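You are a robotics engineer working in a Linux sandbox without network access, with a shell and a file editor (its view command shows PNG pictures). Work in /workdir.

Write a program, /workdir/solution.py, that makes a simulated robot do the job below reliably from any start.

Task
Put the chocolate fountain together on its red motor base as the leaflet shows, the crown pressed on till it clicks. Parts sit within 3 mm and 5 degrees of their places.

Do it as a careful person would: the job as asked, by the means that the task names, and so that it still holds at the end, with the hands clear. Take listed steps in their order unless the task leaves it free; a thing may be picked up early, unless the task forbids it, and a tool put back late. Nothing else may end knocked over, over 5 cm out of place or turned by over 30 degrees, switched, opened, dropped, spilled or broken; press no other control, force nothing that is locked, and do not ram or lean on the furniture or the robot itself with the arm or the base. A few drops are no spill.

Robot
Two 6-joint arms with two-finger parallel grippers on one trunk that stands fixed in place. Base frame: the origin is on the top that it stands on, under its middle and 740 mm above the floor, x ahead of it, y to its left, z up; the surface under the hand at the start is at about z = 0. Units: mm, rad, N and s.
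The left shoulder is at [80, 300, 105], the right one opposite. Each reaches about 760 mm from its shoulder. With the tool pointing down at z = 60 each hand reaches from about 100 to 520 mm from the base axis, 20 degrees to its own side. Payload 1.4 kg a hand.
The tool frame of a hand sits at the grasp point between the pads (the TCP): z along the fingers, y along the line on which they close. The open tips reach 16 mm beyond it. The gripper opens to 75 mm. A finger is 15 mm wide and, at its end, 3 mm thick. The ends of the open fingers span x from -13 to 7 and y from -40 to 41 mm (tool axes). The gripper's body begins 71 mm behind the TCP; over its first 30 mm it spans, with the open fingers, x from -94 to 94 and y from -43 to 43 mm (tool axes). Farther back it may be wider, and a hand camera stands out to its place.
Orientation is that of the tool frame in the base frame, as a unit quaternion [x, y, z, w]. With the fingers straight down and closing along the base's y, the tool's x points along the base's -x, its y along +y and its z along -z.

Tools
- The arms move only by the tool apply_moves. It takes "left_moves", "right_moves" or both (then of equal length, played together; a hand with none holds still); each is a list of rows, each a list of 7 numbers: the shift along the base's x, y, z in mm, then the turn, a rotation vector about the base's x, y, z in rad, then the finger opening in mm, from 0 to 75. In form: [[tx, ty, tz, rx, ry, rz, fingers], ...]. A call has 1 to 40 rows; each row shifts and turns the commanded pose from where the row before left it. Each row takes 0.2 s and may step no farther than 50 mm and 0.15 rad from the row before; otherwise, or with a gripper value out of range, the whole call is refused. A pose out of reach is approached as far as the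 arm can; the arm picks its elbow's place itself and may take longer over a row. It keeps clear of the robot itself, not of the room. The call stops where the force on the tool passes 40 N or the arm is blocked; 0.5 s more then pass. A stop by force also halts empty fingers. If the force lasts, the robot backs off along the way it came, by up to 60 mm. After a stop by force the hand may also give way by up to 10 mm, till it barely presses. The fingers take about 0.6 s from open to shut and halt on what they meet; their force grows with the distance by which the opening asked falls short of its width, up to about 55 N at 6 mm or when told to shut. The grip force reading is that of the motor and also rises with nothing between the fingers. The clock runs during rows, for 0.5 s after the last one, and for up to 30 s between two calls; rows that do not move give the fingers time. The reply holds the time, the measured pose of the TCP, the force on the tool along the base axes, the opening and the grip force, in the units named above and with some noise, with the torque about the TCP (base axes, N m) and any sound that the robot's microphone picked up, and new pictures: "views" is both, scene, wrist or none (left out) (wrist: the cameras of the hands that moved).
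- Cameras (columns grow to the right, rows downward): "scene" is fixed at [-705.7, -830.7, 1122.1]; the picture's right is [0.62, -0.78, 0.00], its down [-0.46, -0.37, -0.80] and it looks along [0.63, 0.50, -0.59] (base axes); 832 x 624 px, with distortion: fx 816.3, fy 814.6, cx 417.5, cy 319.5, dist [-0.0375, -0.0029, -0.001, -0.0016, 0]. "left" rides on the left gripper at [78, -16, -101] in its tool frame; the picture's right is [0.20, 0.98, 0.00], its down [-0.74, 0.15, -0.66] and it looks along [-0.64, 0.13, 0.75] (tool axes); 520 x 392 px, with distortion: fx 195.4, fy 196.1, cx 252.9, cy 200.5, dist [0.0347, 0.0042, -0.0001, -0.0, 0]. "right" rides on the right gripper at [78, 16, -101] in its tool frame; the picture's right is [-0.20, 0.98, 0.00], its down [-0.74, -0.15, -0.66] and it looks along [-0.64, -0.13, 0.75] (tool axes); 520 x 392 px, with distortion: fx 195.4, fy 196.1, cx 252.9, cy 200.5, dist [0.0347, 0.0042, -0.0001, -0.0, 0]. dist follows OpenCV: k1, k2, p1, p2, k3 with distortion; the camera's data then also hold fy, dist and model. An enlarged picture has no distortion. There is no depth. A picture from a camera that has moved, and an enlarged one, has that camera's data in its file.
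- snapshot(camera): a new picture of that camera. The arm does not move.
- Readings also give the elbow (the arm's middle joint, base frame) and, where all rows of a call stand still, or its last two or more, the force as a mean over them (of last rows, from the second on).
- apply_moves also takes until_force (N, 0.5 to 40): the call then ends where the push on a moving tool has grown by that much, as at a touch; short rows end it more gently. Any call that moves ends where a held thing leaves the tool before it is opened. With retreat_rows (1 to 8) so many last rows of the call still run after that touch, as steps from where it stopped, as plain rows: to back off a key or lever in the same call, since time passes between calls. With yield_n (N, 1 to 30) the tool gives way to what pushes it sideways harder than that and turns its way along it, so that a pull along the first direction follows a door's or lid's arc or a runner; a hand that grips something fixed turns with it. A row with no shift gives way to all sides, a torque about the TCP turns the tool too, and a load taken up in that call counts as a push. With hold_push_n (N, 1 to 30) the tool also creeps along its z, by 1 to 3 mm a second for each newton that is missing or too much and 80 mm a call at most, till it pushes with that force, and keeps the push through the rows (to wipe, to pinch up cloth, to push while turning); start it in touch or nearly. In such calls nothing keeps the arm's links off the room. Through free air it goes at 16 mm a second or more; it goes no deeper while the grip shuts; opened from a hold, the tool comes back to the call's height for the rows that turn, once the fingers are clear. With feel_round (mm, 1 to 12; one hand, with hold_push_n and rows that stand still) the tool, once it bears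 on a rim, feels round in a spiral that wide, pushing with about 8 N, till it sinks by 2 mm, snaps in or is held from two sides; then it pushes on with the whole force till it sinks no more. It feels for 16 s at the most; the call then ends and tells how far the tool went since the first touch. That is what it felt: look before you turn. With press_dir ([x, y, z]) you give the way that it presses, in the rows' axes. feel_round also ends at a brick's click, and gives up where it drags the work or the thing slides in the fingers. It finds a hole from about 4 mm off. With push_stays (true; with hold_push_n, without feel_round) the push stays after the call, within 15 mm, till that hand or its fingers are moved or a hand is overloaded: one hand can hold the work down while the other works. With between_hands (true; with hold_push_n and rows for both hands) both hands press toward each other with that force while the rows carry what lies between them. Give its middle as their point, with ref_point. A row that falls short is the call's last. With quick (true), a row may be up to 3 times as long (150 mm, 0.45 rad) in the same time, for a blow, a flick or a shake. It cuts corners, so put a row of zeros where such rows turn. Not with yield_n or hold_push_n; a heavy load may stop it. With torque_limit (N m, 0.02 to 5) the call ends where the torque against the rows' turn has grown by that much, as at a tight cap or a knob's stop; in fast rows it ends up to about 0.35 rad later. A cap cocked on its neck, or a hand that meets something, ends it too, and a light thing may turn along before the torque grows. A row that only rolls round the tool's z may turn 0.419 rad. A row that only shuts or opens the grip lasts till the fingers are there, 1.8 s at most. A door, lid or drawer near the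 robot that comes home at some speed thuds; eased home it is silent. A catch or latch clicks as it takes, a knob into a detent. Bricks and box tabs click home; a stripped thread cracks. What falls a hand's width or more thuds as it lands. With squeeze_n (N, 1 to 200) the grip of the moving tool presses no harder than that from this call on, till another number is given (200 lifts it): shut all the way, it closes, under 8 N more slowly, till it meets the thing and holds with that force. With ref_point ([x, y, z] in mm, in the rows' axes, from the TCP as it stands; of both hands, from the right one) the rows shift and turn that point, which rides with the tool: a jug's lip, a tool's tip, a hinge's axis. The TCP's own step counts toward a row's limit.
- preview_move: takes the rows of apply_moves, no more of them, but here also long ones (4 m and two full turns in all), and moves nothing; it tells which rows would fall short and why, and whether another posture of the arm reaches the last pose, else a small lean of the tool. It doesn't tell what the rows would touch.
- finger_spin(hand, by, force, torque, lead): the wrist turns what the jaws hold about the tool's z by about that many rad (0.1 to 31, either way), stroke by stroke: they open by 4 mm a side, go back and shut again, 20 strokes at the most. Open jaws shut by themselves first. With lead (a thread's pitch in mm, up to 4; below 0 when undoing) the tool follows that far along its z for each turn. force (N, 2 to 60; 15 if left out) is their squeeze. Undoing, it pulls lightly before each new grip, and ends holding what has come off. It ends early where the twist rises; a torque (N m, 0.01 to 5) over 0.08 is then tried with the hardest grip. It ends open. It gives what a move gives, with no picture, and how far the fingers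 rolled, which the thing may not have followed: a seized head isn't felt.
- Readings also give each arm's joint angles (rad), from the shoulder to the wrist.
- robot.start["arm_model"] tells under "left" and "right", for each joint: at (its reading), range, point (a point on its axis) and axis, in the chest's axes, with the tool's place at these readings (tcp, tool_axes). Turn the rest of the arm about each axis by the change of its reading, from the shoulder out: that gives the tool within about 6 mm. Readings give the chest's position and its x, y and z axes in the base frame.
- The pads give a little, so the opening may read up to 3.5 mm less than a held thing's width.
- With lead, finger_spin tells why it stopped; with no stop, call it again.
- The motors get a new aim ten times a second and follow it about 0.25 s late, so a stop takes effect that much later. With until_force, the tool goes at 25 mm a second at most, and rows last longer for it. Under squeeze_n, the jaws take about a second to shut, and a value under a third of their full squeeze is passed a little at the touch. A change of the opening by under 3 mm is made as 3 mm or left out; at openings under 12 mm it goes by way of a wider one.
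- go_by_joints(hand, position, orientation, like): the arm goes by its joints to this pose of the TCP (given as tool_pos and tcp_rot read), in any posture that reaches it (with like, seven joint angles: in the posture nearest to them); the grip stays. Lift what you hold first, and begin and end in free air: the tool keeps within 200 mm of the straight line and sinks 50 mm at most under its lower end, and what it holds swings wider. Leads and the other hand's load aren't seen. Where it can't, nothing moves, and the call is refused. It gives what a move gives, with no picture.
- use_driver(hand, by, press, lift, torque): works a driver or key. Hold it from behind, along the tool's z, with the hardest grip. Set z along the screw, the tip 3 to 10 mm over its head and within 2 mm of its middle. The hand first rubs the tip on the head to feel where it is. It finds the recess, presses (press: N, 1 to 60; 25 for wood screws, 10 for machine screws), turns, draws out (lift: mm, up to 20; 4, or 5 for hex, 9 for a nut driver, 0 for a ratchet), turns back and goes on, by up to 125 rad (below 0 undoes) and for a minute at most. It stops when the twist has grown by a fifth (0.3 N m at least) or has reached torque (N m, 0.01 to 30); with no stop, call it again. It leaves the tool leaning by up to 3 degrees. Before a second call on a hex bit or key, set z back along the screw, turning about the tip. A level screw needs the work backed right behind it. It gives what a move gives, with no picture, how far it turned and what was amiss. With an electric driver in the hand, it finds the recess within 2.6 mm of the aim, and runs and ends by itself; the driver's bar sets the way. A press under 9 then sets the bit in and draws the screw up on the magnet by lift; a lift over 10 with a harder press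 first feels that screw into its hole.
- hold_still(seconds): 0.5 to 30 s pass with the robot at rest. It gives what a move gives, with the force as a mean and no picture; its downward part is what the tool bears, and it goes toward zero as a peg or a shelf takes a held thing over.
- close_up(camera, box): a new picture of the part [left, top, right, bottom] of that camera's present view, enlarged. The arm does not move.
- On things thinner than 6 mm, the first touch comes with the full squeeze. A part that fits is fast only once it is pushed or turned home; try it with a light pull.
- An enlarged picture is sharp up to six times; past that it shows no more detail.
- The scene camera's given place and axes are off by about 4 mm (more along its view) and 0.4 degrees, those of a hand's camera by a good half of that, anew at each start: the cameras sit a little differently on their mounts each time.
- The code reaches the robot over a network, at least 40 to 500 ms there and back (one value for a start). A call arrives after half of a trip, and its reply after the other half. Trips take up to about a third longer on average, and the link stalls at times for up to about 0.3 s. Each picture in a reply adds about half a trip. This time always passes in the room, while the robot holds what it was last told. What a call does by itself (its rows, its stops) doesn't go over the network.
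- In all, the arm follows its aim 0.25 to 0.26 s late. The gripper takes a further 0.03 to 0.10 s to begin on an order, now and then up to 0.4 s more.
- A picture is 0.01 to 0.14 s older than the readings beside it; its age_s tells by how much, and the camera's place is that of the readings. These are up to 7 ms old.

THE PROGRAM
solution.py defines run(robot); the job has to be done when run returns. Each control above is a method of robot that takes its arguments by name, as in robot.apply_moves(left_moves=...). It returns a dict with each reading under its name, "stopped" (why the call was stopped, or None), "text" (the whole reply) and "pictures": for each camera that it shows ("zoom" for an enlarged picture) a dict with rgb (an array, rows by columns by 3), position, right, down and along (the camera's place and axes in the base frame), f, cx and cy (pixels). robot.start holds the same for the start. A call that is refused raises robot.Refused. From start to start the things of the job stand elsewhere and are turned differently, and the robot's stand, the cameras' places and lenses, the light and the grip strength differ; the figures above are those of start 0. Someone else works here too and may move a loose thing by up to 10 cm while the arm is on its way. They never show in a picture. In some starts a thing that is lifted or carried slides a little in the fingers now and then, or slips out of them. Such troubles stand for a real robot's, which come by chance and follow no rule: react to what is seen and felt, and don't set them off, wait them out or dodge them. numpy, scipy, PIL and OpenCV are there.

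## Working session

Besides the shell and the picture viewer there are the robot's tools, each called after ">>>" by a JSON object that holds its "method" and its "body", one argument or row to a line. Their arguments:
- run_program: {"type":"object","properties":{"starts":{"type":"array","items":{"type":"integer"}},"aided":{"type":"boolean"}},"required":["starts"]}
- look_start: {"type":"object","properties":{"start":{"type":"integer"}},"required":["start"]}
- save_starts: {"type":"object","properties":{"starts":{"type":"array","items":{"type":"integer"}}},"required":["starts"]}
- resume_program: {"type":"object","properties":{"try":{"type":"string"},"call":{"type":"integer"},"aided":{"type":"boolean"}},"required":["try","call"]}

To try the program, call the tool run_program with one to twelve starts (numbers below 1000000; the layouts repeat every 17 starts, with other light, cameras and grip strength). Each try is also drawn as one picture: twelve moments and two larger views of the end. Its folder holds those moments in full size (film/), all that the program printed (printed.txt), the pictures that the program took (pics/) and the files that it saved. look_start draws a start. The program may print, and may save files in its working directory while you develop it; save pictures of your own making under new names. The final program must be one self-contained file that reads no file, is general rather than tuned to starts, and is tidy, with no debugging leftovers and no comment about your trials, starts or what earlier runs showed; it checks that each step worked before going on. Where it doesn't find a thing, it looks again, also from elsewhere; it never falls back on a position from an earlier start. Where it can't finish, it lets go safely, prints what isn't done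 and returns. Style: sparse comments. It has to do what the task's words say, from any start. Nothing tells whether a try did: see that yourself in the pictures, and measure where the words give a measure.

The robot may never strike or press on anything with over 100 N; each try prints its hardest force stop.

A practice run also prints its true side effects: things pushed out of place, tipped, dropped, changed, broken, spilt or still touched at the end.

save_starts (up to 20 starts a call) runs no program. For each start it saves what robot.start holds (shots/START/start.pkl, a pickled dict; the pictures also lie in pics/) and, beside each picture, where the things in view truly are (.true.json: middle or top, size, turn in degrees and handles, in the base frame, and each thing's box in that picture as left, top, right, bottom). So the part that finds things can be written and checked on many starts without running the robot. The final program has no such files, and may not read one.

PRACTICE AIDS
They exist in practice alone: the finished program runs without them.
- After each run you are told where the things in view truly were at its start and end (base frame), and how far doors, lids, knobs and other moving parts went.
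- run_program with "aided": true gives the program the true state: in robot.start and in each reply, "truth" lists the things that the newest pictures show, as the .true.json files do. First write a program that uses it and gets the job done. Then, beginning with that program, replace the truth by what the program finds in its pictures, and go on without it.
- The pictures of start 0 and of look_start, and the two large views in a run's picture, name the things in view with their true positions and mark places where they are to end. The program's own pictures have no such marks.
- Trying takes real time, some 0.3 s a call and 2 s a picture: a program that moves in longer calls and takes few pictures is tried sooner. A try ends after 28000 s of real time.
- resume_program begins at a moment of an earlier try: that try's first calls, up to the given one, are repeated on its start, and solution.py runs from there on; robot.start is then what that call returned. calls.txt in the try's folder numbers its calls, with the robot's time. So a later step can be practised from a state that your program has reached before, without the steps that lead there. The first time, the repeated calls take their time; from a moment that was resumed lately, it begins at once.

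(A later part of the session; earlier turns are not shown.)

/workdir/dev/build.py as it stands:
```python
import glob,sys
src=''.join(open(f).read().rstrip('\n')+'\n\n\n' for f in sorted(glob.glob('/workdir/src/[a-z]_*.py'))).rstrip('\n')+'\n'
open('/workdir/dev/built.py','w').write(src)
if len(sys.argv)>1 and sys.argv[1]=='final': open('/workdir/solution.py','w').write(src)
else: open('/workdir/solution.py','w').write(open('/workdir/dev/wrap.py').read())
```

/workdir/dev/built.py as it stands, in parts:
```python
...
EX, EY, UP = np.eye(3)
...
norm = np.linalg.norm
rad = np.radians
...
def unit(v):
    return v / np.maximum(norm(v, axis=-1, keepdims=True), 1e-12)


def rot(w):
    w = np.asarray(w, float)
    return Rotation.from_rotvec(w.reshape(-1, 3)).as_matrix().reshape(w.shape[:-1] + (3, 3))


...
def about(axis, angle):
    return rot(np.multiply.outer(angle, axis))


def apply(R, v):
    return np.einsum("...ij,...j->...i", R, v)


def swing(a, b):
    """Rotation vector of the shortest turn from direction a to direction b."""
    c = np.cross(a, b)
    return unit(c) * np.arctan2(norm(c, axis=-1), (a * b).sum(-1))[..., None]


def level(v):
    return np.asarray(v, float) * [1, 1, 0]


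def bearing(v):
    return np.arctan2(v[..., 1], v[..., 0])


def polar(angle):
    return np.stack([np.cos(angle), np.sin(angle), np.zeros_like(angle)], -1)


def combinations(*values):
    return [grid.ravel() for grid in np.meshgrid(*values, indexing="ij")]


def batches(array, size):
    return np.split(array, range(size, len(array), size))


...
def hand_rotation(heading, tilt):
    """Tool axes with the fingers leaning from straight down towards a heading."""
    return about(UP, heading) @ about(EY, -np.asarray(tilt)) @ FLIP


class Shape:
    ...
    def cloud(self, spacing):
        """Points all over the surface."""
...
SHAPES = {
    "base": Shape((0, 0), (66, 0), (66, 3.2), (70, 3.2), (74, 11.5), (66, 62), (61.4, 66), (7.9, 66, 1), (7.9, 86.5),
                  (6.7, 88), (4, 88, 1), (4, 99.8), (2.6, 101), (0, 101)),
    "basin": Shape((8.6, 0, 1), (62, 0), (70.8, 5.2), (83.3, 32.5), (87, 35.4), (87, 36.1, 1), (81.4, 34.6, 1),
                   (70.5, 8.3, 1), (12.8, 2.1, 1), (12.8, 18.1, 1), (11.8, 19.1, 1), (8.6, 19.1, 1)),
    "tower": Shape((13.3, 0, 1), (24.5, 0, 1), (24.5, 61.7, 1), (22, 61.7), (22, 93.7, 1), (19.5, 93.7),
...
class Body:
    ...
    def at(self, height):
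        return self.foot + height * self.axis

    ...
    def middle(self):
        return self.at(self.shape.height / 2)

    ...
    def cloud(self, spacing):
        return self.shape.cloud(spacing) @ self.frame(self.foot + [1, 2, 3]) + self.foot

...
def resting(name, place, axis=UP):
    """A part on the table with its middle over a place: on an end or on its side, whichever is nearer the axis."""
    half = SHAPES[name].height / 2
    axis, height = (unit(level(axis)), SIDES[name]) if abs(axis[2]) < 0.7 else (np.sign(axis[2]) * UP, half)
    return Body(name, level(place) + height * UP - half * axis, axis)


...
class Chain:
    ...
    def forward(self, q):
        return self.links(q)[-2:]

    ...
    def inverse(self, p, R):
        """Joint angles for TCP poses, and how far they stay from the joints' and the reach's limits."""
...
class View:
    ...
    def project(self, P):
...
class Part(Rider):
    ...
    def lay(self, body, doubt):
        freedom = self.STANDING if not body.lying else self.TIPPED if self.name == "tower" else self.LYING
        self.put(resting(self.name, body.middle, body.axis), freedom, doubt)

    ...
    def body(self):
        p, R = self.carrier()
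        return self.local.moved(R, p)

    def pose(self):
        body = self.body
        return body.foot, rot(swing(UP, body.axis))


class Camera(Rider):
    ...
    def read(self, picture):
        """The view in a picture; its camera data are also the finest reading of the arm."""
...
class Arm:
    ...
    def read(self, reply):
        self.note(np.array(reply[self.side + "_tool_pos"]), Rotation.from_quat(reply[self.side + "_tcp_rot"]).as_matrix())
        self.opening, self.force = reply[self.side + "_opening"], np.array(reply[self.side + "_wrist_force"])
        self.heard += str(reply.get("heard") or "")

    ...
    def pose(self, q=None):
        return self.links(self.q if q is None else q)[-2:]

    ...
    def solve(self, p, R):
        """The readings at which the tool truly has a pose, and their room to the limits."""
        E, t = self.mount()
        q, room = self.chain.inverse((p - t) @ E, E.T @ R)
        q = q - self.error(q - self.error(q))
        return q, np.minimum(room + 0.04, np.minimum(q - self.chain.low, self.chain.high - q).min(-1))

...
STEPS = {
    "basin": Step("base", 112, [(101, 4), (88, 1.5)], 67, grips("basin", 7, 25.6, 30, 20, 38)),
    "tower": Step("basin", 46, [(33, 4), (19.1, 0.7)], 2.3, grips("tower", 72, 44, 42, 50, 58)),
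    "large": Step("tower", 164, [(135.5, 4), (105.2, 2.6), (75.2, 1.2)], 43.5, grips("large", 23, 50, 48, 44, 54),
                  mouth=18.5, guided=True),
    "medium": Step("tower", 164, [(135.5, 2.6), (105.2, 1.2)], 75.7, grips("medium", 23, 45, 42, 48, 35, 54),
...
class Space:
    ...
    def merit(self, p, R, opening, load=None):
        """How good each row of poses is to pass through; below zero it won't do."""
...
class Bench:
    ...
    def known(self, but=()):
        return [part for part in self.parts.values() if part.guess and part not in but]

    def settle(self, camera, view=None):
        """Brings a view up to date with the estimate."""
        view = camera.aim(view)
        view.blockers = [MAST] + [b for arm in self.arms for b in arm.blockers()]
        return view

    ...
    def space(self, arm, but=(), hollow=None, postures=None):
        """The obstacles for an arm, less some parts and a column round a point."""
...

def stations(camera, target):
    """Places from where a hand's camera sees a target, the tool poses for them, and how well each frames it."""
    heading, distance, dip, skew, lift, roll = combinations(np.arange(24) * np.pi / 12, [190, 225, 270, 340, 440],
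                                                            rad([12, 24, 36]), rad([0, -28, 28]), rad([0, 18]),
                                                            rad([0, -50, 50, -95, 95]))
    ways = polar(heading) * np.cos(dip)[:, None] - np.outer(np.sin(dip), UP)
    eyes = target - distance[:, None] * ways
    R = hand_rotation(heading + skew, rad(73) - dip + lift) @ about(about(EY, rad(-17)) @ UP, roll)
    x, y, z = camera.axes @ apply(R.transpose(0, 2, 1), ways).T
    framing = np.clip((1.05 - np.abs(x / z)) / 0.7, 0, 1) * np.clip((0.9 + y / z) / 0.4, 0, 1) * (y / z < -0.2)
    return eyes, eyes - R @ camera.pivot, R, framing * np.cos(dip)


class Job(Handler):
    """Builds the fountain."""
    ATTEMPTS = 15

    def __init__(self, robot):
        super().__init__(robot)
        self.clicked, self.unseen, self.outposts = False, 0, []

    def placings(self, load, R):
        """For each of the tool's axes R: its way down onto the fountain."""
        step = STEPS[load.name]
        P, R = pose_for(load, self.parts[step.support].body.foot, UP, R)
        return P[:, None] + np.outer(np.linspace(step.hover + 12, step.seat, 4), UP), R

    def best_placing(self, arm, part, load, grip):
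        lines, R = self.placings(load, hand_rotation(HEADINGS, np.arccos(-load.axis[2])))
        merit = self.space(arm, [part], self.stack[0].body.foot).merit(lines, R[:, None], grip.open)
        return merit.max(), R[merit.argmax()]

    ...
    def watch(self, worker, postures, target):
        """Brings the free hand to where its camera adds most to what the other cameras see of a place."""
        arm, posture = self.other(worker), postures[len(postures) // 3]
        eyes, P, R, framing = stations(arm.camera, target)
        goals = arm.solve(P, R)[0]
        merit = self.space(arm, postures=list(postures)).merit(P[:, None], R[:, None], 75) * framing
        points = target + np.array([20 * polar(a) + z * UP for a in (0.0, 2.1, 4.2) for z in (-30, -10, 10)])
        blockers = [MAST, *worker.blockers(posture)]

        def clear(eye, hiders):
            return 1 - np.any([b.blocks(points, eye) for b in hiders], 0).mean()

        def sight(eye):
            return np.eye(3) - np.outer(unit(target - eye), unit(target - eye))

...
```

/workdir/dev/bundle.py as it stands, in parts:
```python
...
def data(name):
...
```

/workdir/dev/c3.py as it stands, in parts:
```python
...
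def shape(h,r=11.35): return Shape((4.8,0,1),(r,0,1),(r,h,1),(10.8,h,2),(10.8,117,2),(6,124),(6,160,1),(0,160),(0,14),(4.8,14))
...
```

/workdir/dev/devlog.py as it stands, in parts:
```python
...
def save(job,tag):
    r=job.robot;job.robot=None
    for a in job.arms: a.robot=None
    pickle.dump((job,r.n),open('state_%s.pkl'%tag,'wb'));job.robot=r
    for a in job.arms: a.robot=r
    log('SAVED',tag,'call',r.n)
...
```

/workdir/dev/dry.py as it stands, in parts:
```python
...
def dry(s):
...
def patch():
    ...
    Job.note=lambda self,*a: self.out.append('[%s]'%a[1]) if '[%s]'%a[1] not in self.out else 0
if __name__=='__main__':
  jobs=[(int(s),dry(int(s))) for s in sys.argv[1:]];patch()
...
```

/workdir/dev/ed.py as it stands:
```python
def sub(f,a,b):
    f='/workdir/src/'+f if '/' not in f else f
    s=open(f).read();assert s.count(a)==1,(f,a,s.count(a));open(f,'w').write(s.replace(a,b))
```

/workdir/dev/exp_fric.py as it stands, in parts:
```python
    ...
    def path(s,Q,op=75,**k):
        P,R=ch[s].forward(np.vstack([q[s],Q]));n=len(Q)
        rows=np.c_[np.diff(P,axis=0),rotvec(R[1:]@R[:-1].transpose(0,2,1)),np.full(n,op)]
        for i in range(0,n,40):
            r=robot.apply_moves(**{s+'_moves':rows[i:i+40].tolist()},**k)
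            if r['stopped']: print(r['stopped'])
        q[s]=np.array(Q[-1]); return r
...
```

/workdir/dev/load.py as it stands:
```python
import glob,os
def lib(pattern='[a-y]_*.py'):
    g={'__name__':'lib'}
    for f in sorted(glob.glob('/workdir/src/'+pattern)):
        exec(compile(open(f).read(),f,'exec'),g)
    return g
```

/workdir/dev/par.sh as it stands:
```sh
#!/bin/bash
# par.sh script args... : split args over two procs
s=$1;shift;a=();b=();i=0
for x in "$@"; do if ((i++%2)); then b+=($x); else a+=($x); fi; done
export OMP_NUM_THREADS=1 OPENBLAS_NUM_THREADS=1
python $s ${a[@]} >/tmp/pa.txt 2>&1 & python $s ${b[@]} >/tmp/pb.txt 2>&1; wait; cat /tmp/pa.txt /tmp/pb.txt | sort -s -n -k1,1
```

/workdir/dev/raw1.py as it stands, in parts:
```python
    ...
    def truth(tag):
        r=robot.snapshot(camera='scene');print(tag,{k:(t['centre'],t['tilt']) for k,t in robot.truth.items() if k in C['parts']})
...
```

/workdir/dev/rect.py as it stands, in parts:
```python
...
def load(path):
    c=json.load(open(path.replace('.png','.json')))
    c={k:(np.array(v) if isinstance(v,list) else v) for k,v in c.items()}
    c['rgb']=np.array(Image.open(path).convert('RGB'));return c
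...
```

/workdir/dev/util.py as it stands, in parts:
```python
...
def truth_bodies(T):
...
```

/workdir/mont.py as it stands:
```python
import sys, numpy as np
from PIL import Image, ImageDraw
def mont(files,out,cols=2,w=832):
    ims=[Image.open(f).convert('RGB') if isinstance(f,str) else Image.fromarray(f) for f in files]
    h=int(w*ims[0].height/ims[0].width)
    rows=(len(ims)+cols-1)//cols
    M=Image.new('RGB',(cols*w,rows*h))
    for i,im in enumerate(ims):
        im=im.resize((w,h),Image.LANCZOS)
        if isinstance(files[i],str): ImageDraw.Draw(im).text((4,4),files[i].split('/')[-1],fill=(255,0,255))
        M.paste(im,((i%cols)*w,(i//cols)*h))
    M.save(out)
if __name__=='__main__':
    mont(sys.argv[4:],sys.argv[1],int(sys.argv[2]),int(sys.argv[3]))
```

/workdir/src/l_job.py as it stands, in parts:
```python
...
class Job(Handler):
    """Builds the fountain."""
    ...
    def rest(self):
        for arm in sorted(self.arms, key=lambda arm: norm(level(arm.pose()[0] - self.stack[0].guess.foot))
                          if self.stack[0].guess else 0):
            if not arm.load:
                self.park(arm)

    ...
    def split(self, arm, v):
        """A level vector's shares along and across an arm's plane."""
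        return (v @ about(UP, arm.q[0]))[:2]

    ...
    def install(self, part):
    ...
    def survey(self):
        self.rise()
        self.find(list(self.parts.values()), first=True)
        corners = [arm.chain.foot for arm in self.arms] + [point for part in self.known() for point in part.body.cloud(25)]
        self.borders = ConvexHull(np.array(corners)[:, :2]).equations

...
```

View /workdir/pics/a.png

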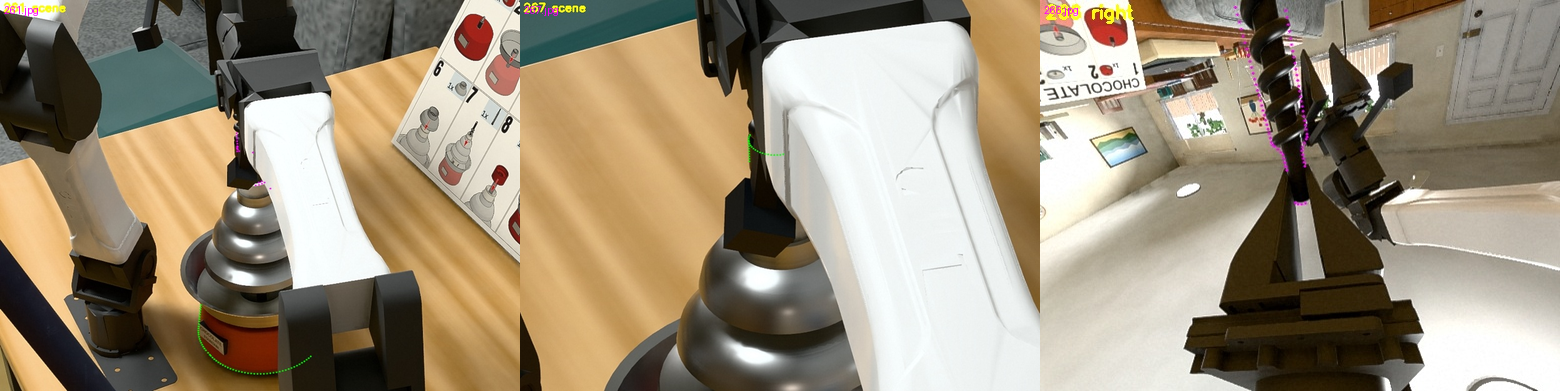

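```bash
cd /workdir/dev; cat util.py | head -30; cat > t3.py <<'EOF'
import sys,pickle
import built as B
from built import *
np.set_printoptions(precision=2,suppress=True,linewidth=170)
job,n=pickle.load(open('/workdir/runs/046_start44/state_pin.pkl','rb'))
worker=job.arms[1];arm=job.arms[0];part=worker.load;step=STEPS['auger']
lines,R=job.placings(part.local,worker.pose()[1][None]);postures=worker.solve(lines[0],np.repeat(R,4,0))[0]
target=job.parts['tower'].body.at(154)
eyes,P,R,fr=stations(arm.camera,target)
q,room=arm.solve(P,R)
print(len(P),(fr>0).sum(),((room>.05)&(fr>0)).sum(),((room>0)&(fr>0)).sum())
m=job.space(arm,postures=list(postures)).merit(P[:,None],R[:,None],75)*fr
print((m>0).sum(), arm.chain.low,arm.chain.high)
for i in np.argsort(-room*(fr>0))[:10]: print(eyes[i],room[i],fr[i],m[i],q[i])
for a in job.arms:
  for g in step.grips: print(a.side,job.best_placing(a,part,g.load,g)[0])
EOF
python t3.py
```

```text
import sys,pickle,json,time
sys.path.insert(0,'/workdir');sys.path.insert(0,'/workdir/dev')
from load import lib
from mont import mont
G=lib()
globals().update({k:v for k,v in G.items() if k[:2]!='__'})
from PIL import Image
np.set_printoptions(precision=2,suppress=True,linewidth=170)
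NAMES={'fountain motor base':'base','fountain basin':'basin','fountain tower':'tower','large fountain tier':'large','medium fountain tier':'medium','small fountain tier':'small','fountain auger':'auger','fountain crown':'crown'}
def truth_bodies(T):
    out={}
    for t in T:
        if t['name'] in NAMES:
            n=NAMES[t['name']];c=np.array(t['centre'])
            if n=='auger' and t['tilt']>80:
                y=rad(t['yaw']);a=np.array([np.sin(y),-np.cos(y),0]);out[n]=Body(n,c-80*a,a)
            else: out[n]=Body(n,[c[0],c[1],t['foot_top_z'][0]])
    return out
def pose(r,s): return np.array(r[s+'_tool_pos']),Rotation.from_quat(r[s+'_tcp_rot']).as_matrix()
def draw(view,bodies,others=(),z=2,im=None,col=(0,255,0),pitch=3.):
    if im is None: im=cv2.resize(view.rgb,None,fx=z,fy=z,interpolation=cv2.INTER_CUBIC)
    L=Outline(view,bodies,others,np.zeros(3),pitch)
    for u in L.uv: cv2.circle(im,tuple(np.rint(((u+.5)*z-.5)*16).astype(int)),14,col,-1,cv2.LINE_AA,4)
    return im
10800 5160 3 8
0 [-3.02 -1.54 -1.54 -3.11 -1.54 -2.06] [ 2.58  2.06  1.48 -0.03  1.54  2.06]
[134.08 361.22 335.6 ] 0.11032110264061645 0.7175989267252797 -0.3921684390145474 [-0.46 -0.72  0.17 -0.15  0.11 -0.92]
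[171.15 376.58 335.6 ] 0.10631633229601717 0.7175989267252798 -0.34903092169418953 [-0.13 -0.7   0.17 -0.14 -0.3  -1.36]
[ 57.22 228.1  335.6 ] 0.06828618168095639 0.061270990988056176 -0.02285667952710903 [-1.1  -0.65 -0.04 -0.1   0.44  0.39]
[102.24 336.8  335.6 ] 0.04279087411152237 0.34418492092895187 -3.097664288360567 [-1.01 -0.75  0.15 -0.12  0.76 -0.36]
[171.15 376.58 335.6 ] 0.039633674680034654 0.34418492092895214 -3.097664288360569 [ 0.21 -0.79  0.18 -0.26 -0.71 -1.41]
[ 37.36 228.1  301.2 ] 0.027306404831161063 0.8039656509520475 -7.235690858568428 [-1.23 -0.7   0.14 -0.06  0.48  0.55]
[119.92 385.75 356.17] 0.006678076857295892 0.7175989267252797 -6.458390340527517 [-0.18 -0.72  0.05 -0.04 -0.08 -1.13]
[ 60.61 314.89 301.2 ] 0.0052675772740186505 0.35824824135996086 -3.224234172239648 [ 0.65 -0.76  0.14 -0.05 -0.54 -0.5 ]
[210.93 492.2  280.05] -1.354643871770292 0.0 -0.0 [ 1.    0.37 -0.48  1.32 -1.1  -2.79]
[210.93 492.2  280.05] -1.1926808327654421 0.0 -0.0 [ 1.25  0.21 -0.16  1.16 -0.14  2.23]
left -9.0
left -9.0
left -9.0
left -9.0
right 0.9672068589671317
right 0.965711074011599
right 0.36676488085473313
right 0.4977799963318046
```

```bash
cd /workdir/dev; time ./par.sh dry.py $(seq 17 33)
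```

```text
17 bas:l30(0.8)/r-3,270,h45,d12 tow:r50(1.0)/r-54,224,h-45,d12 lar:l48(1.0)/r99,225,h75,d12 med:l48(1.0)/r11,270,h60,d12 sma:l42(0.8)/r99,225,h75,d12 aug:l-90(0.5)> aug:l80(0.7)/r99,225,h75,d12S cro:r35(0.9)> cro:l42(0.9)/r99,225,h75,d12 27s
18 bas:l30(0.9)/r66,270,h105,d12 tow:l42(0.7)/r102,269,h105,d12S lar:l48(0.9)/r102,270,h105,d12 med:l35(0.6)/r102,270,h105,d12 sma:l42(1.0)/r86,225,h120,d12S aug:l-70(0.5)> aug:l80(0.7)/r85,270,h120,d12S cro:l42(0.9)/r102,270,h105,d12 14s
19 bas:l20(0.8)/r54,270,h75,d12 tow:l42(1.0)/r13,225,h75,d12 lar:l48(0.8)/r54,270,h75,d12 med:l42(1.0)/r54,270,h75,d12 sma:l42(0.9)/r101,225,h90,d12 aug:l90(0.5)> aug:l90(0.7)/r-103,225,h30,d36 cro:l42(0.9)/r101,225,h90,d12 22s
20 bas:l20(0.8)/r-30,270,h45,d24 tow:r42(1.0)/r43,225,h-45,d24S lar:l44(0.7)/r-49,224,h45,d12 med:r42(0.8)/r23,225,h-45,d12 sma:r42(1.0)/r-1,224,h-60,d12 aug:l80(0.5)/r100,225,h90,d36 cro:r42(0.9)/r-1,225,h-60,d12 11s
21 bas:l30(0.9)/r-5,269,h60,d24 tow:r50(1.0)/r13,224,h-15,d36S lar:l48(1.0)/r9,225,h75,d12S med:l48(1.0)/r-44,224,h60,d12S sma:r54(0.7)/r-21,189,h-45,d12S aug:l80(0.5)/r95,224,h120,d24S cro:l42(0.9)/r9,225,h75,d12S 11s
22 bas:l30(0.8)/r11,270,h75,d12 tow:l42(0.9)/r9,225,h75,d12 lar:l48(0.9)/r9,225,h75,d12 med:l42(1.0)/r-3,270,h60,d12 sma:l42(1.0)/r99,224,h90,d12 aug:l90(0.4)/r105,224,h90,d36 cro:l42(0.6)/r9,224,h75,d12 16s
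23 bas:l30(0.8)/r-2,269,h60,d12 tow:r58(0.9)/r-73,225,h-45,d12 lar:r35(0.9)> lar:l48(0.8)/r10,225,h75,d12 med:l42(1.0)/r-2,269,h60,d12 sma:l42(1.0)/r100,224,h90,d12 aug:l80(0.5)/r-1,225,h60,d12S cro:l42(0.9)/r10,224,h75,d12 17s
24 bas:r30(0.9)/r-5,270,h-60,d12 tow:r42(0.9)/r-4,224,h-60,d12 lar:r48(0.7)/r-4,225,h-60,d12 med:l48(0.8)/r15,224,h45,d12S sma:r42(1.0)/r-4,225,h-60,d12 aug:l90(0.5)/r-52,225,h15,d36 cro:r20(0.2)> cro:r42(0.9)/r-4,225,h-60,d12 18s
25 bas:l30(0.8)/r15,270,h75,d12S tow:r58(0.9)/r-31,225,h-30,d12S lar:l48(0.9)/r54,270,h75,d12 med:l42(1.0)/r15,270,h75,d12S sma:l42(1.0)/r101,224,h90,d12 aug:l-90(0.5)> aug:l80(0.7)/r80,190,h120,d12S cro:l42(0.8)/r101,224,h90,d12 21s
26 bas:l20(0.8)/r0,270,h60,d24S tow:r42(1.0)/r15,224,h-30,d24S lar:l48(0.8)/r0,225,h60,d12S med:l42(1.0)/r0,225,h60,d12S sma:l42(1.0)/r0,225,h60,d12S aug:l90(0.7)> aug:l90(0.8)/r105,225,h120,d24S cro:r48(0.4)/r7,225,h-30,d12S 24s
27 bas:l20(0.9)/r53,270,h90,d12 tow:l42(1.0)/r14,225,h90,d12 lar:r54(0.7)/- med:l42(1.0)/r2,224,h75,d12 sma:l42(1.0)/r2,224,h75,d12 aug:l90(0.7)> aug:r80(0.7)/-S cro:l42(0.7)/r2,225,h75,d12 18s
28 bas:l20(0.8)/r55,270,h90,d12 tow:r50(1.0)/r-79,190,h-60,d12 lar:l44(0.7)/r55,270,h90,d12 med:l42(1.0)/r3,224,h75,d12 sma:r35(0.9)> sma:l42(1.0)/r3,224,h75,d12 aug:l90(0.6)> aug:r90(0.7)/r-30,189,h-30,d24S cro:l42(0.6)/r3,224,h75,d12 20s
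29 bas:l20(0.8)/r3,270,h60,d12 tow:r42(1.0)/r-5,225,h-45,d24S lar:l48(0.8)/r3,224,h60,d12 med:l42(0.9)/r3,270,h60,d12 sma:l42(1.0)/r16,225,h75,d12 aug:l90(0.4)/r-49,225,h45,d36 cro:l42(0.7)/r16,225,h75,d12 16s
30 bas:r30(0.8)/r-15,270,h-75,d12S tow:r42(1.0)/r-13,225,h-75,d12 lar:l20(0.9)> lar:r48(1.0)/r-13,225,h-75,d12 med:r20(0.9)> med:r42(1.0)/r-0,270,h-60,d12 sma:r42(0.9)/r-13,225,h-75,d12 aug:l90(0.5)/r-49,224,h-0,d36 cro:r42(0.3)/r-13,224,h-75,d12S 27s
31 bas:l20(0.9)/r56,270,h90,d12S tow:l42(0.8)/r17,225,h90,d12S lar:l44(0.9)/r56,270,h90,d12 med:l42(0.9)/r-94,224,h60,d12S sma:l42(1.0)/r5,270,h75,d12S aug:l-70(0.7)> aug:r90(0.8)/r-24,190,h-30,d24 cro:l42(0.9)/r4,224,h75,d12S 21s
32 bas:l30(0.8)/r3,270,h60,d12 tow:r42(1.0)/r-6,270,h-30,d24 lar:l48(0.9)/r96,225,h75,d12S med:l42(1.0)/r3,270,h60,d12 sma:l42(1.0)/r96,225,h75,d12S aug:l-90(0.5)> aug:l80(0.7)/r104,224,h120,d12S cro:l42(0.8)/r96,225,h75,d12S 25s
33 bas:r30(0.9)/r6,270,h-60,d12S tow:r42(0.4)/r6,270,h-60,d12S lar:r6(0.5)> lar:l48(0.8)/r40,225,h60,d12 med:r42(1.0)/r94,225,h-45,d12S sma:r42(0.8)/r55,225,h-45,d12S aug:l90(0.6)/r-53,190,h45,d36 cro:r42(0.7)/r55,224,h-45,d12S 20s
real	2m54.832s
user	5m22.807s
sys	0m5.958s
```

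```bash
cd /workdir/dev; cat >> t3.py <<'EOF'
print('joint space')
q=RNG.uniform(arm.chain.low+.1,arm.chain.high-.1,(400000,6))
P,R=arm.chain.forward(q);cam=arm.camera
eyes=P+R@cam.pivot;v=target-eyes;d=norm(v,axis=1)
x,y,z=cam.axes@apply(R.transpose(0,2,1),unit(v)).T
ok=(z>0)&(abs(x/z)<1.05)&(y/z>-.9)&(y/z<.9)&((y/z<-.2)|(abs(x/z)>.7))&(d>120)&(d<450)&(eyes[:,2]>target[2]-40)&(unit(v)[:,2]>-.8)
print(ok.sum())
i=np.flatnonzero(ok)
sp=job.space(arm,postures=list(postures))
gap=np.concatenate([sp.gap(s,75) for s in batches(q[i],500)])
q2,room=arm.chain.inverse(P[i],R[i])
same=np.abs(q2-q[i]).max(1)<.01
print((gap>15).sum(),((gap>15)&same).sum(),((gap>15)&same&(room>.1)).sum())
j=i[(gap>15)&same&(room>.1)]
for k in j[np.argsort(d[j])][::max(len(j)//40,1)]:
    print(eyes[k].round(),'d%.0f h%.0f dip%.0f x%.1f y%.1f'%(d[k],np.degrees(bearing(v[k])),-np.degrees(np.arcsin(v[k,2]/d[k])),x[k]/z[k],y[k]/z[k]),q[k],'tool',R[k][:,2])
EOF
python t3.py | sed -n '/joint space/,$p'
```

```text
joint space
746
262 93 58
[151. 287. 313.] d123 h-45 dip47 x0.9 y-0.5 [ 1.2  -0.8   0.91 -0.47 -1.33  0.92] tool [ 0.93 -0.28 -0.22]
[229. 365. 326.] d171 h-98 dip36 x1.0 y0.0 [ 0.85 -0.4   0.87 -0.59 -1.4   1.44] tool [ 0.76 -0.63 -0.16]
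[111. 369. 227.] d173 h-55 dip1 x-0.9 y0.3 [ 0.4  -0.54  0.47 -0.21 -0.36 -0.77] tool [ 0.37 -0.23 -0.9 ]
[166. 396. 194.] d176 h-75 dip-10 x-1.0 y0.7 [ 0.3  -0.8   0.71 -0.7  -0.36 -0.96] tool [ 0.74 -0.13 -0.66]
[318. 170. 371.] d191 h152 dip50 x0.9 y0.4 [ 0.03 -0.19  0.09 -0.24 -0.41  1.58] tool [ 0.32 -0.39 -0.87]
[102. 383. 256.] d192 h-55 dip10 x-0.8 y0.4 [ 0.31 -0.57  0.4  -0.14 -0.14 -0.82] tool [ 0.33 -0.04 -0.94]
[129. 412. 229.] d202 h-66 dip2 x-0.7 y0.2 [ 0.55 -0.53  0.4  -0.15 -0.52 -1.22] tool [ 0.46 -0.3  -0.83]
[160. 427. 203.] d206 h-76 dip-6 x-1.0 y0.6 [ 0.45 -0.6   0.58 -0.47 -0.41 -1.2 ] tool [ 0.57 -0.17 -0.81]
[227. 443. 253.] d217 h-94 dip8 x-0.8 y0.4 [ 0.75 -0.89  0.71 -0.84 -1.15 -1.62] tool [ 0.88 -0.42 -0.22]
[341. 409. 215.] d223 h-126 dip-2 x-0.8 y0.7 [ 0.42 -0.56  0.75 -1.11 -1.18 -1.72] tool [ 0.65 -0.72 -0.23]
[361. 361. 329.] d226 h-138 dip28 x0.7 y0.6 [ 0.47 -0.08  0.58 -0.52 -1.43  1.9 ] tool [ 0.45 -0.88 -0.14]
[293. 418. 318.] d228 h-113 dip24 x-0.9 y0.7 [ 0.14 -0.65  0.49 -0.79 -0.42 -1.81] tool [ 0.8  -0.3  -0.53]
[163. 446. 278.] d230 h-78 dip14 x-0.9 y0.4 [ 0.41 -0.54  0.32 -0.3  -0.24 -1.32] tool [ 0.54 -0.02 -0.84]
[246. 439. 312.] d231 h-99 dip22 x-0.7 y0.7 [ 0.43 -0.95  0.74 -1.03 -0.7  -1.79] tool [ 0.92 -0.29 -0.25]
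[152. 449. 301.] d242 h-75 dip19 x-1.0 y-0.0 [ 1.06 -0.7   0.25 -0.14 -1.12 -1.84] tool [ 0.9  -0.23 -0.36]
[326. 439. 275.] d246 h-119 dip12 x-0.9 y0.8 [ 0.08 -0.12  0.17 -0.26 -0.04 -1.79] tool [ 0.21 -0.03 -0.98]
[270. 464. 280.] d250 h-104 dip13 x-0.8 y0.5 [ 0.68 -0.71  0.61 -0.82 -1.1  -1.9 ] tool [ 0.84 -0.47 -0.27]
[215. 459. 318.] d250 h-91 dip22 x-0.8 y0.9 [ 0.42 -0.96  0.73 -1.03 -0.44 -1.73] tool [ 0.96 -0.04 -0.28]
[180. 378. 425.] d252 h-78 dip53 x0.9 y0.3 [ 1.47 -0.8   0.53 -0.14 -1.1   1.77] tool [ 0.9   0.09 -0.42]
[152. 409. 391.] d253 h-72 dip41 x-0.9 y0.9 [-0.33 -0.86  0.47 -0.71  0.76 -1.56] tool [ 0.83  0.44 -0.33]
[266. 476. 220.] d254 h-102 dip-1 x-1.0 y0.5 [ 0.84 -0.68  0.79 -1.22 -1.31 -1.38] tool [ 0.87 -0.48 -0.11]
[337. 452. 238.] d257 h-119 dip3 x1.0 y0.2 [ 0.89  0.09  0.59 -0.21 -1.    1.68] tool [ 0.5  -0.72 -0.48]
[220. 463. 340.] d262 h-92 dip26 x-1.0 y0.6 [ 1.02 -1.    1.05 -2.47 -1.36 -0.7 ] tool [ 0.91 -0.39  0.16]
[232. 471. 321.] d263 h-95 dip22 x-0.7 y0.2 [ 0.54 -0.47  0.13 -0.22 -0.63 -1.91] tool [ 0.67 -0.29 -0.69]
[153. 483. 262.] d265 h-77 dip8 x-0.9 y0.6 [ 0.93 -0.91  0.66 -0.74 -0.82 -1.63] tool [ 0.93  0.02 -0.38]
[230. 463. 347.] d266 h-95 dip28 x-0.8 y0.8 [ 0.82 -1.07  0.98 -1.79 -1.15 -1.45] tool [ 0.93 -0.34  0.12]
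[174. 486. 275.] d266 h-82 dip11 x1.0 y0.3 [ 1.44 -0.18  0.93 -0.14 -1.37  1.31] tool [ 0.96 -0.24 -0.16]
[370. 457. 234.] d279 h-125 dip2 x-0.8 y0.7 [ 0.63 -0.34  1.01 -2.74 -1.43 -0.75] tool [ 0.68 -0.73  0.07]
[377. 176. 444.] d280 h163 dip52 x0.8 y0.7 [-0.01  0.06 -0.15 -0.26 -0.93  1.75] tool [ 0.2  -0.81 -0.56]
[316. 488. 228.] d281 h-112 dip1 x-0.7 y0.9 [ 0.72 -0.58  1.11 -2.36 -1.21 -1.05] tool [ 0.87 -0.48  0.09]
[153. 476. 356.] d287 h-77 dip27 x0.9 y0.4 [ 1.6  -0.53  0.74 -0.16 -1.27  1.71] tool [ 0.96  0.01 -0.3 ]
[-78. 213. 206.] d290 h3 dip-3 x0.9 y0.8 [-2.41 -0.89  0.68 -0.41  0.88  1.4 ] tool [ 0.24 -0.82 -0.52]
[166. 499. 323.] d292 h-81 dip20 x-0.8 y0.6 [ 1.34 -0.96  1.16 -2.8  -1.41 -0.53] tool [ 0.98 -0.14  0.14]
[342. 488. 310.] d303 h-117 dip16 x-0.8 y0.8 [ 0.71 -0.5   0.94 -2.54 -1.31 -1.  ] tool [ 0.79 -0.59  0.13]
[301. 509. 300.] d305 h-108 dip14 x0.8 y0.4 [ 1.    0.08  0.52 -0.19 -1.36  1.59] tool [ 0.78 -0.6  -0.19]
[123. 522. 222.] d306 h-73 dip-0 x-0.8 y0.7 [ 1.5  -1.07  1.15 -1.79 -1.39 -1.04] tool [0.99 0.11 0.02]
[423. 462. 230.] d315 h-132 dip1 x0.9 y0.6 [ 0.63  0.37  0.39 -0.35 -1.43  1.83] tool [ 0.53 -0.84 -0.13]
[194. 529. 319.] d316 h-87 dip17 x-0.9 y0.9 [ 1.1  -0.91  0.9  -1.67 -1.16 -1.4 ] tool [ 1.   -0.07  0.05]
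[339. 517. 226.] d316 h-114 dip0 x0.9 y0.4 [ 0.94  0.31  0.51 -0.18 -1.3   1.58] tool [ 0.68 -0.7  -0.22]
[ 65. 505. 281.] d318 h-62 dip10 x-1.0 y0.9 [ 1.24 -0.82  0.54 -0.54 -0.61 -1.77] tool [ 0.74  0.38 -0.56]
[307. 543. 201.] d330 h-107 dip-4 x-0.8 y0.9 [ 0.9  -0.29  1.1  -2.83 -1.28 -0.74] tool [ 0.91 -0.39  0.12]
[111. 547. 277.] d338 h-73 dip9 x0.7 y0.6 [ 1.73 -0.34  0.87 -0.23 -1.34  1.96] tool [ 0.97  0.09 -0.22]
[314. 466. 442.] d339 h-113 dip40 x-0.8 y0.8 [ 0.7  -0.65  0.56 -1.66 -1.35 -1.78] tool [ 0.8  -0.6   0.04]
[115. 502. 407.] d343 h-71 dip32 x-1.0 y0.8 [ 0.97 -0.81  0.29 -0.67 -0.54 -1.88] tool [ 0.87  0.37 -0.32]
[134. 546. 331.] d344 h-76 dip18 x-0.9 y0.7 [ 1.42 -0.8   0.6  -0.99 -1.34 -1.79] tool [ 0.99  0.07 -0.08]
[174. 492. 444.] d345 h-82 dip40 x-1.0 y0.8 [ 1.18 -0.95  0.65 -1.74 -1.3  -1.38] tool [ 0.98 -0.14  0.12]
[209. 450. 491.] d347 h-89 dip50 x-0.8 y0.7 [ 1.02 -0.89  0.72 -2.36 -1.4  -1.19] tool [ 0.89 -0.44  0.14]
[158. 572. 227.] d348 h-81 dip0 x1.0 y0.4 [ 1.61  0.05  0.77 -0.21 -1.16  1.61] tool [ 0.93 -0.19 -0.33]
[223. 490. 460.] d352 h-93 dip42 x-0.8 y0.6 [ 0.39 -0.36 -0.24 -0.22 -0.07 -1.94] tool [ 0.7   0.22 -0.68]
[315. 507. 414.] d353 h-110 dip32 x-0.7 y0.8 [ 0.79 -0.58  0.58 -1.71 -1.32 -1.72] tool [ 0.86 -0.51  0.03]
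[-144.  180.  217.] d358 h8 dip-1 x1.0 y0.8 [-2.75 -0.59  0.58 -0.39  1.29  1.78] tool [ 0.27 -0.93 -0.26]
[-31. 147. 481.] d362 h18 dip45 x-0.9 y0.9 [-2.34 -0.73  1.   -2.72  1.35  1.93] tool [ 0.6  -0.78  0.17]
[371. 566. 298.] d381 h-115 dip11 x-0.8 y0.9 [ 0.82 -0.2   0.7  -2.43 -1.37 -1.06] tool [ 0.84 -0.54  0.07]
[335. 589. 266.] d384 h-109 dip6 x0.8 y0.5 [ 1.02  0.31  0.32 -0.28 -1.42  1.88] tool [ 0.81 -0.56 -0.14]
[207. 611. 309.] d392 h-89 dip12 x-0.9 y0.8 [ 1.2  -0.43  0.44 -1.01 -1.25 -1.88] tool [ 0.98 -0.09 -0.17]
[ 90. 622. 200.] d413 h-73 dip-3 x1.0 y0.4 [ 1.85  0.23  0.61 -0.17 -1.02  1.62] tool [ 0.91 -0.07 -0.41]
[ 84. 614. 397.] d442 h-72 dip23 x1.0 y0.7 [ 1.79 -0.1   0.29 -0.23 -1.33  1.91] tool [ 0.95  0.22 -0.24]
[243. 673. 258.] d448 h-94 dip4 x-0.8 y0.9 [ 1.22 -0.19  0.58 -1.71 -1.39 -1.57] tool [ 0.98 -0.17 -0.05]
```

```bash
cd /workdir/dev; cat > /tmp/e1.py <<'EOF'
import sys,re; sys.path.insert(0,'/workdir/dev')
from ed import sub
s=open('/workdir/src/l_job.py').read()
a=s.index('\n\ndef stations');b=s.index('class Job')
s=s[:a]+'''# Directions in a hand camera's view that the fingers leave free, and how good each is.
FRAMINGS = np.array([(0, -0.43, 1), (0.5, -0.45, 0.75), (-0.5, -0.45, 0.75), (0.85, -0.1, 0.4), (-0.85, -0.1, 0.4),
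                     (0.95, 0.35, 0.25), (-0.95, 0.35, 0.25)])


def stations(camera, target):
    """Places from where a hand's camera sees a target; for each, tool poses and how well they frame it."""
    heading, distance, dip = combinations(np.arange(24) * np.pi / 12, [190, 225, 270, 340, 440], rad([12, 24, 36]))
    ways = (polar(heading) * np.cos(dip)[:, None] - np.outer(np.sin(dip), UP))[:, None]
    eyes = target - distance[:, None, None] * ways
    framing, roll = combinations(range(len(FRAMINGS)), np.arange(12) * np.pi / 6)
    sights = unit(level(FRAMINGS[framing]) + UP) @ camera.axes
    R = hand_rotation(heading, rad(73) - dip)[:, None]
    R = rot(ways * roll[:, None]) @ rot(swing(apply(R, sights), ways)) @ R
    return eyes[:, 0], eyes - R @ camera.pivot, R, np.outer(np.cos(dip), FRAMINGS[framing, 2])


'''+s[b:]
open('/workdir/src/l_job.py','w').write(s)
sub('l_job.py','''        goals = arm.solve(P, R)[0]
        merit = self.space(arm, postures=list(postures)).merit(P[:, None], R[:, None], 75) * framing
''','''        space = self.space(arm, postures=list(postures))
        merit = space.merit(P.reshape(-1, 1, 3), R.reshape(-1, 1, 3, 3), 75).reshape(framing.shape) * framing
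        best = np.arange(len(eyes)), merit.argmax(1)
        goals, merit = arm.solve(P[best], R[best])[0], merit[best]
''')
EOF
python /tmp/e1.py; python build.py; sed -n 1,22p ../src/l_job.py; cat > t3.py <<'EOF'
import sys,pickle
from built import *
from PIL import Image
job,n=pickle.load(open('/workdir/runs/046_start44/state_pin.pkl','rb'))
ims=[]
for arm in job.arms:
    v=job.settle(arm.camera);im=np.array(Image.open('/workdir/start0/pics/000_%s.png'%arm.side).convert('RGB'))
    for x,y,w in FRAMINGS:
        u=v.project(v.eye+200*np.array([x,y,1])@v.axes);cv2.circle(im,tuple(u.astype(int)),int(25*np.hypot(1,np.hypot(x,y))),(255,0,0),2)
    ims.append(im)
Image.fromarray(np.hstack(ims)).save('/workdir/pics/a.png')
EOF
python t3.py; time ./par.sh dry.py $(seq 17 33)
```

```text
# Where to aim after each miss at a gate: across the arm's plane, in units of the gate's room.
SIDESTEPS = (0, 0, 1.2, -1.2, 0, 2.2, -2.2)
# Directions in a hand camera's view that the fingers leave free, and how good each is.
FRAMINGS = np.array([(0, -0.43, 1), (0.5, -0.45, 0.75), (-0.5, -0.45, 0.75), (0.85, -0.1, 0.4), (-0.85, -0.1, 0.4),
                     (0.95, 0.35, 0.25), (-0.95, 0.35, 0.25)])


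def stations(camera, target):
    """Places from where a hand's camera sees a target; for each, tool poses and how well they frame it."""
    heading, distance, dip = combinations(np.arange(24) * np.pi / 12, [190, 225, 270, 340, 440], rad([12, 24, 36]))
    ways = (polar(heading) * np.cos(dip)[:, None] - np.outer(np.sin(dip), UP))[:, None]
    eyes = target - distance[:, None, None] * ways
    framing, roll = combinations(range(len(FRAMINGS)), np.arange(12) * np.pi / 6)
    sights = unit(level(FRAMINGS[framing]) + UP) @ camera.axes
    R = hand_rotation(heading, rad(73) - dip)[:, None]
    R = rot(ways * roll[:, None]) @ rot(swing(apply(R, sights), ways)) @ R
    return eyes[:, 0], eyes - R @ camera.pivot, R, np.outer(np.cos(dip), FRAMINGS[framing, 2])


class Job(Handler):
    """Builds the fountain."""
    ATTEMPTS = 15
17 bas:l30(0.8)/r34,270,h60,d12 tow:r50(1.0)/r-42,225,h-45,d12 lar:l48(1.0)/r96,225,h75,d12 med:l48(1.0)/r34,224,h60,d12 sma:l42(0.8)/r96,225,h75,d12 aug:l-90(0.5)> aug:l80(0.7)/r96,225,h75,d12S cro:r35(0.9)> cro:l42(0.9)/r96,225,h75,d12 27s
18 bas:l30(0.9)/r89,269,h120,d12S tow:l42(0.7)/r89,270,h120,d12S lar:l48(0.9)/r100,270,h105,d12 med:l35(0.6)/r100,270,h105,d12 sma:l42(1.0)/r100,270,h105,d12 aug:l-70(0.5)> aug:l80(0.7)/r80,269,h120,d12S cro:l42(0.9)/r100,270,h105,d12 16s
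19 bas:l20(0.8)/r64,270,h75,d12 tow:l42(1.0)/r15,225,h75,d12 lar:l48(0.8)/r64,270,h75,d12 med:l42(1.0)/r64,270,h75,d12 sma:l42(0.9)/r64,270,h75,d12 aug:l90(0.5)> aug:l90(0.7)/r-104,224,h30,d36 cro:l42(0.9)/r64,270,h75,d12 16s
20 bas:l20(0.8)/r-38,270,h45,d24 tow:r42(1.0)/r58,224,h-30,d12S lar:l44(0.7)/r-21,225,h45,d12 med:r42(0.8)/r21,224,h-45,d12 sma:r42(1.0)/r-2,225,h-60,d12 aug:l80(0.5)/r95,225,h90,d36 cro:r42(0.9)/r-2,225,h-60,d12 12s
21 bas:l30(0.9)/r-3,269,h60,d12 tow:r50(1.0)/r0,225,h-30,d36S lar:l48(1.0)/r10,225,h75,d12 med:l48(1.0)/r-3,225,h60,d12 sma:r54(0.7)/r-43,225,h-45,d12S aug:l80(0.5)/r99,224,h120,d12S cro:l42(0.9)/r10,225,h75,d12S 14s
22 bas:l30(0.8)/r34,270,h75,d12 tow:l42(0.9)/r33,225,h75,d12 lar:l48(0.9)/r11,224,h75,d12 med:l42(1.0)/r-2,270,h60,d12 sma:l42(1.0)/r11,224,h75,d12 aug:l90(0.4)/r101,225,h90,d36 cro:l42(0.6)/r11,225,h75,d12 11s
23 bas:l30(0.8)/r35,269,h75,d12 tow:r58(0.9)/r-30,224,h-30,d24 lar:r35(0.9)> lar:l48(0.8)/r12,225,h75,d12 med:l42(1.0)/r-0,270,h60,d12 sma:l42(1.0)/r12,225,h75,d12 aug:l80(0.5)/r35,225,h75,d12S cro:l42(0.9)/r12,224,h75,d12 18s
24 bas:r30(0.9)/r30,270,h-45,d12S tow:r42(0.9)/r-64,270,h-75,d12S lar:r48(0.7)/r-6,225,h-60,d12 med:l48(0.8)/r27,224,h45,d12S sma:r42(1.0)/r-6,225,h-60,d12 aug:l90(0.5)/r-59,224,h15,d36 cro:r20(0.2)> cro:r42(0.9)/r-6,225,h-60,d12 20s
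25 bas:l30(0.8)/r64,270,h75,d12 tow:r58(0.9)/r-43,225,h-30,d12S lar:l48(0.9)/r64,270,h75,d12 med:l42(1.0)/r64,270,h75,d12 sma:l42(1.0)/r64,270,h75,d12 aug:l-90(0.5)> aug:l80(0.7)/r86,225,h105,d12S cro:l42(0.8)/r64,270,h75,d12 23s
26 bas:l20(0.8)/r1,269,h60,d24S tow:r42(1.0)/r-59,225,h-60,d12S lar:l48(0.8)/r1,225,h60,d12 med:l42(1.0)/r1,225,h60,d12 sma:l42(1.0)/r1,225,h60,d12 aug:l90(0.7)> aug:l90(0.8)/r87,225,h105,d12S cro:r48(0.4)/r6,225,h-30,d12S 28s
27 bas:l20(0.9)/r63,269,h90,d12 tow:l42(1.0)/r38,225,h90,d12 lar:r54(0.7)/r-91,270,h-75,d24 med:l42(1.0)/r3,224,h75,d12 sma:l42(1.0)/r3,224,h75,d12 aug:l90(0.7)> aug:r80(0.7)/r-94,269,h-90,d36S cro:l42(0.7)/r3,225,h75,d12 20s
28 bas:l20(0.8)/r64,270,h90,d12 tow:r50(1.0)/r-68,190,h-60,d12 lar:l44(0.7)/r99,225,h105,d12 med:l42(1.0)/r5,225,h75,d12 sma:r35(0.9)> sma:l42(1.0)/r5,225,h75,d12 aug:l90(0.6)> aug:r90(0.7)/r-71,225,h-75,d12S cro:l42(0.6)/r5,225,h75,d12 23s
29 bas:l20(0.8)/r5,269,h60,d12 tow:r42(1.0)/r1,270,h-30,d24 lar:l48(0.8)/r39,224,h75,d12 med:l42(0.9)/r4,224,h60,d12 sma:l42(1.0)/r4,224,h60,d12 aug:l90(0.4)/r-73,225,h30,d36 cro:l42(0.7)/r4,224,h60,d12 17s
30 bas:r30(0.8)/r-16,270,h-75,d12S tow:r42(1.0)/r-36,225,h-75,d12 lar:l20(0.9)> lar:r48(1.0)/r-36,225,h-75,d12 med:r20(0.9)> med:r42(1.0)/r-2,270,h-60,d12 sma:r42(0.9)/r-14,224,h-75,d12 aug:l90(0.5)/r-53,225,h0,d36 cro:r42(0.3)/r-14,224,h-75,d12S 29s
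31 bas:l20(0.9)/r65,270,h90,d12S tow:l42(0.8)/r65,269,h90,d12S lar:l44(0.9)/r100,225,h105,d12 med:l42(0.9)/r-31,270,h60,d12S sma:l42(1.0)/r5,225,h75,d12 aug:l-70(0.7)> aug:r90(0.8)/r79,190,h-90,d36 cro:l42(0.9)/r5,225,h75,d12 23s
32 bas:l30(0.8)/r4,270,h60,d12 tow:r42(1.0)/r-7,270,h-30,d24 lar:l48(0.9)/r39,224,h75,d12 med:l42(1.0)/r4,224,h60,d12 sma:l42(1.0)/r17,225,h75,d12 aug:l-90(0.5)> aug:l80(0.7)/r81,270,h105,d12S cro:l42(0.8)/r4,225,h60,d12 28s
33 bas:r30(0.9)/r5,270,h-60,d12S tow:r42(0.4)/r5,270,h-60,d12S lar:r6(0.5)> lar:l48(0.8)/r-14,225,h45,d12 med:r42(1.0)/r62,225,h-45,d12S sma:r42(0.8)/r4,225,h-60,d12 aug:l90(0.6)/r-34,189,h45,d36 cro:r42(0.7)/r91,189,h-45,d12S 27s
real	3m6.419s
user	5m41.679s
sys	0m9.640s
```

View /workdir/pics/a.png

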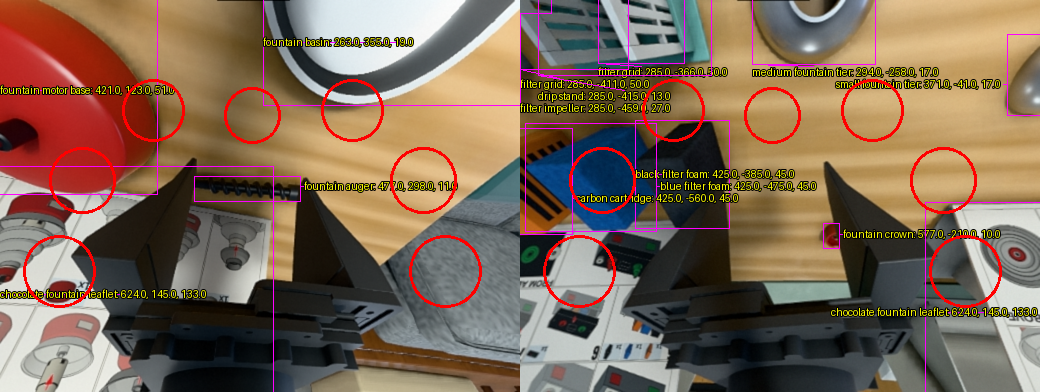

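```bash
cd /workdir/dev; python - <<'EOF'
from ed import sub
sub('l_job.py','(0.95, 0.35, 0.25), (-0.95, 0.35, 0.25)','(1, 0.2, 0.25), (-1, 0.2, 0.25)')
EOF
python build.py; cat > dryr.py <<'EOF'
from dry import *
ALL=[truth_bodies(truth(data(s))) for s in range(17,34)]
def shuffle(job,seed):
    r=np.random.default_rng(seed)
    for n in r.permutation(list(SHAPES)):
        p=job.parts[n];things=KDTree(level(np.vstack([job.clutter,*(q.body.cloud(12) for q in job.known([p]))])))
        M=np.array([T[n].middle[:2] for T in ALL]);H=ConvexHull(M).equations
        for _ in range(300):
            b=resting(n,p.body.middle+r.uniform(0,100)*polar(r.uniform(0,6.3)),about(UP,r.uniform(-.3,.3))@p.body.axis)
            if (H[:,:2]@b.middle[:2]+H[:,2]<25).all() and things.query(level(b.cloud(15)))[0].min()>20 and min(norm(level(b.middle)-a.chain.foot) for a in job.arms)>b.shape.radius+75 and b.cloud(20)[:,0].min()>45:
                p.lay(b,1.5);break
if __name__=='__main__':
  patch()
  for k in map(int,sys.argv[1:]):
    job=dry(17+k%17);shuffle(job,k);pos=' '.join('%s%s'%(n[:3],p.body.middle[:2].astype(int)) for n,p in job.parts.items());Job.ATTEMPTS=4
    try:
        job.survey();job.rest()
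        for n in STEPS: job.install(job.parts[n])
    except Exception as e:
        job.out.append('FAIL '+repr(e)+' '+'>'.join(f.name for f in traceback.extract_tb(e.__traceback__)[1:]))
    bad=[o for o in job.out if '[' in o or '/-' in o or 'FAIL' in o]
    print(k,'ok' if not bad else ' '.join(o.split('/r')[0] for o in job.out)+'  '+pos,flush=True)
EOF
time ./par.sh dryr.py $(seq 0 47) | grep -v " ok$"
```

```text
15 bas:l20(0.8) tow:r50(1.0) lar:l48(0.7) med:l42(1.0) sma:r54(0.7) [no hand can get at the auger] FAIL Trouble('no hand can get at the auger') install>install>attempt>fetch>relay  bas[332 180] bas[246 409] tow[408  11] lar[107  68] med[ 244 -176] sma[ 478 -227] aug[441 231] cro[ 257 -278]
18 bas:l30(0.9) tow:l42(1.0) lar:l48(0.9) med:r35(0.9)> med:l42(1.0) sma:l42(1.0) [no hand can get at the auger] FAIL Trouble('no hand can get at the auger') install>install>attempt>fetch>relay  bas[296 432] bas[176 605] tow[463 341] lar[360 218] med[ 95 131] sma[350  85] aug[353 617] cro[467 273]
43 bas:l20(0.8) tow:r42(0.4) lar:l48(0.7) med:l42(1.0) sma:r48(0.9) [no hand can get at the auger] FAIL Trouble('no hand can get at the auger') install>install>attempt>fetch>relay  bas[284 128] bas[249 348] tow[163  87] lar[133 -45] med[ 187 -192] sma[ 399 -250] aug[458 303] cro[ 372 -330]
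real	8m41.965s
user	15m59.534s
sys	0m27.819s
```

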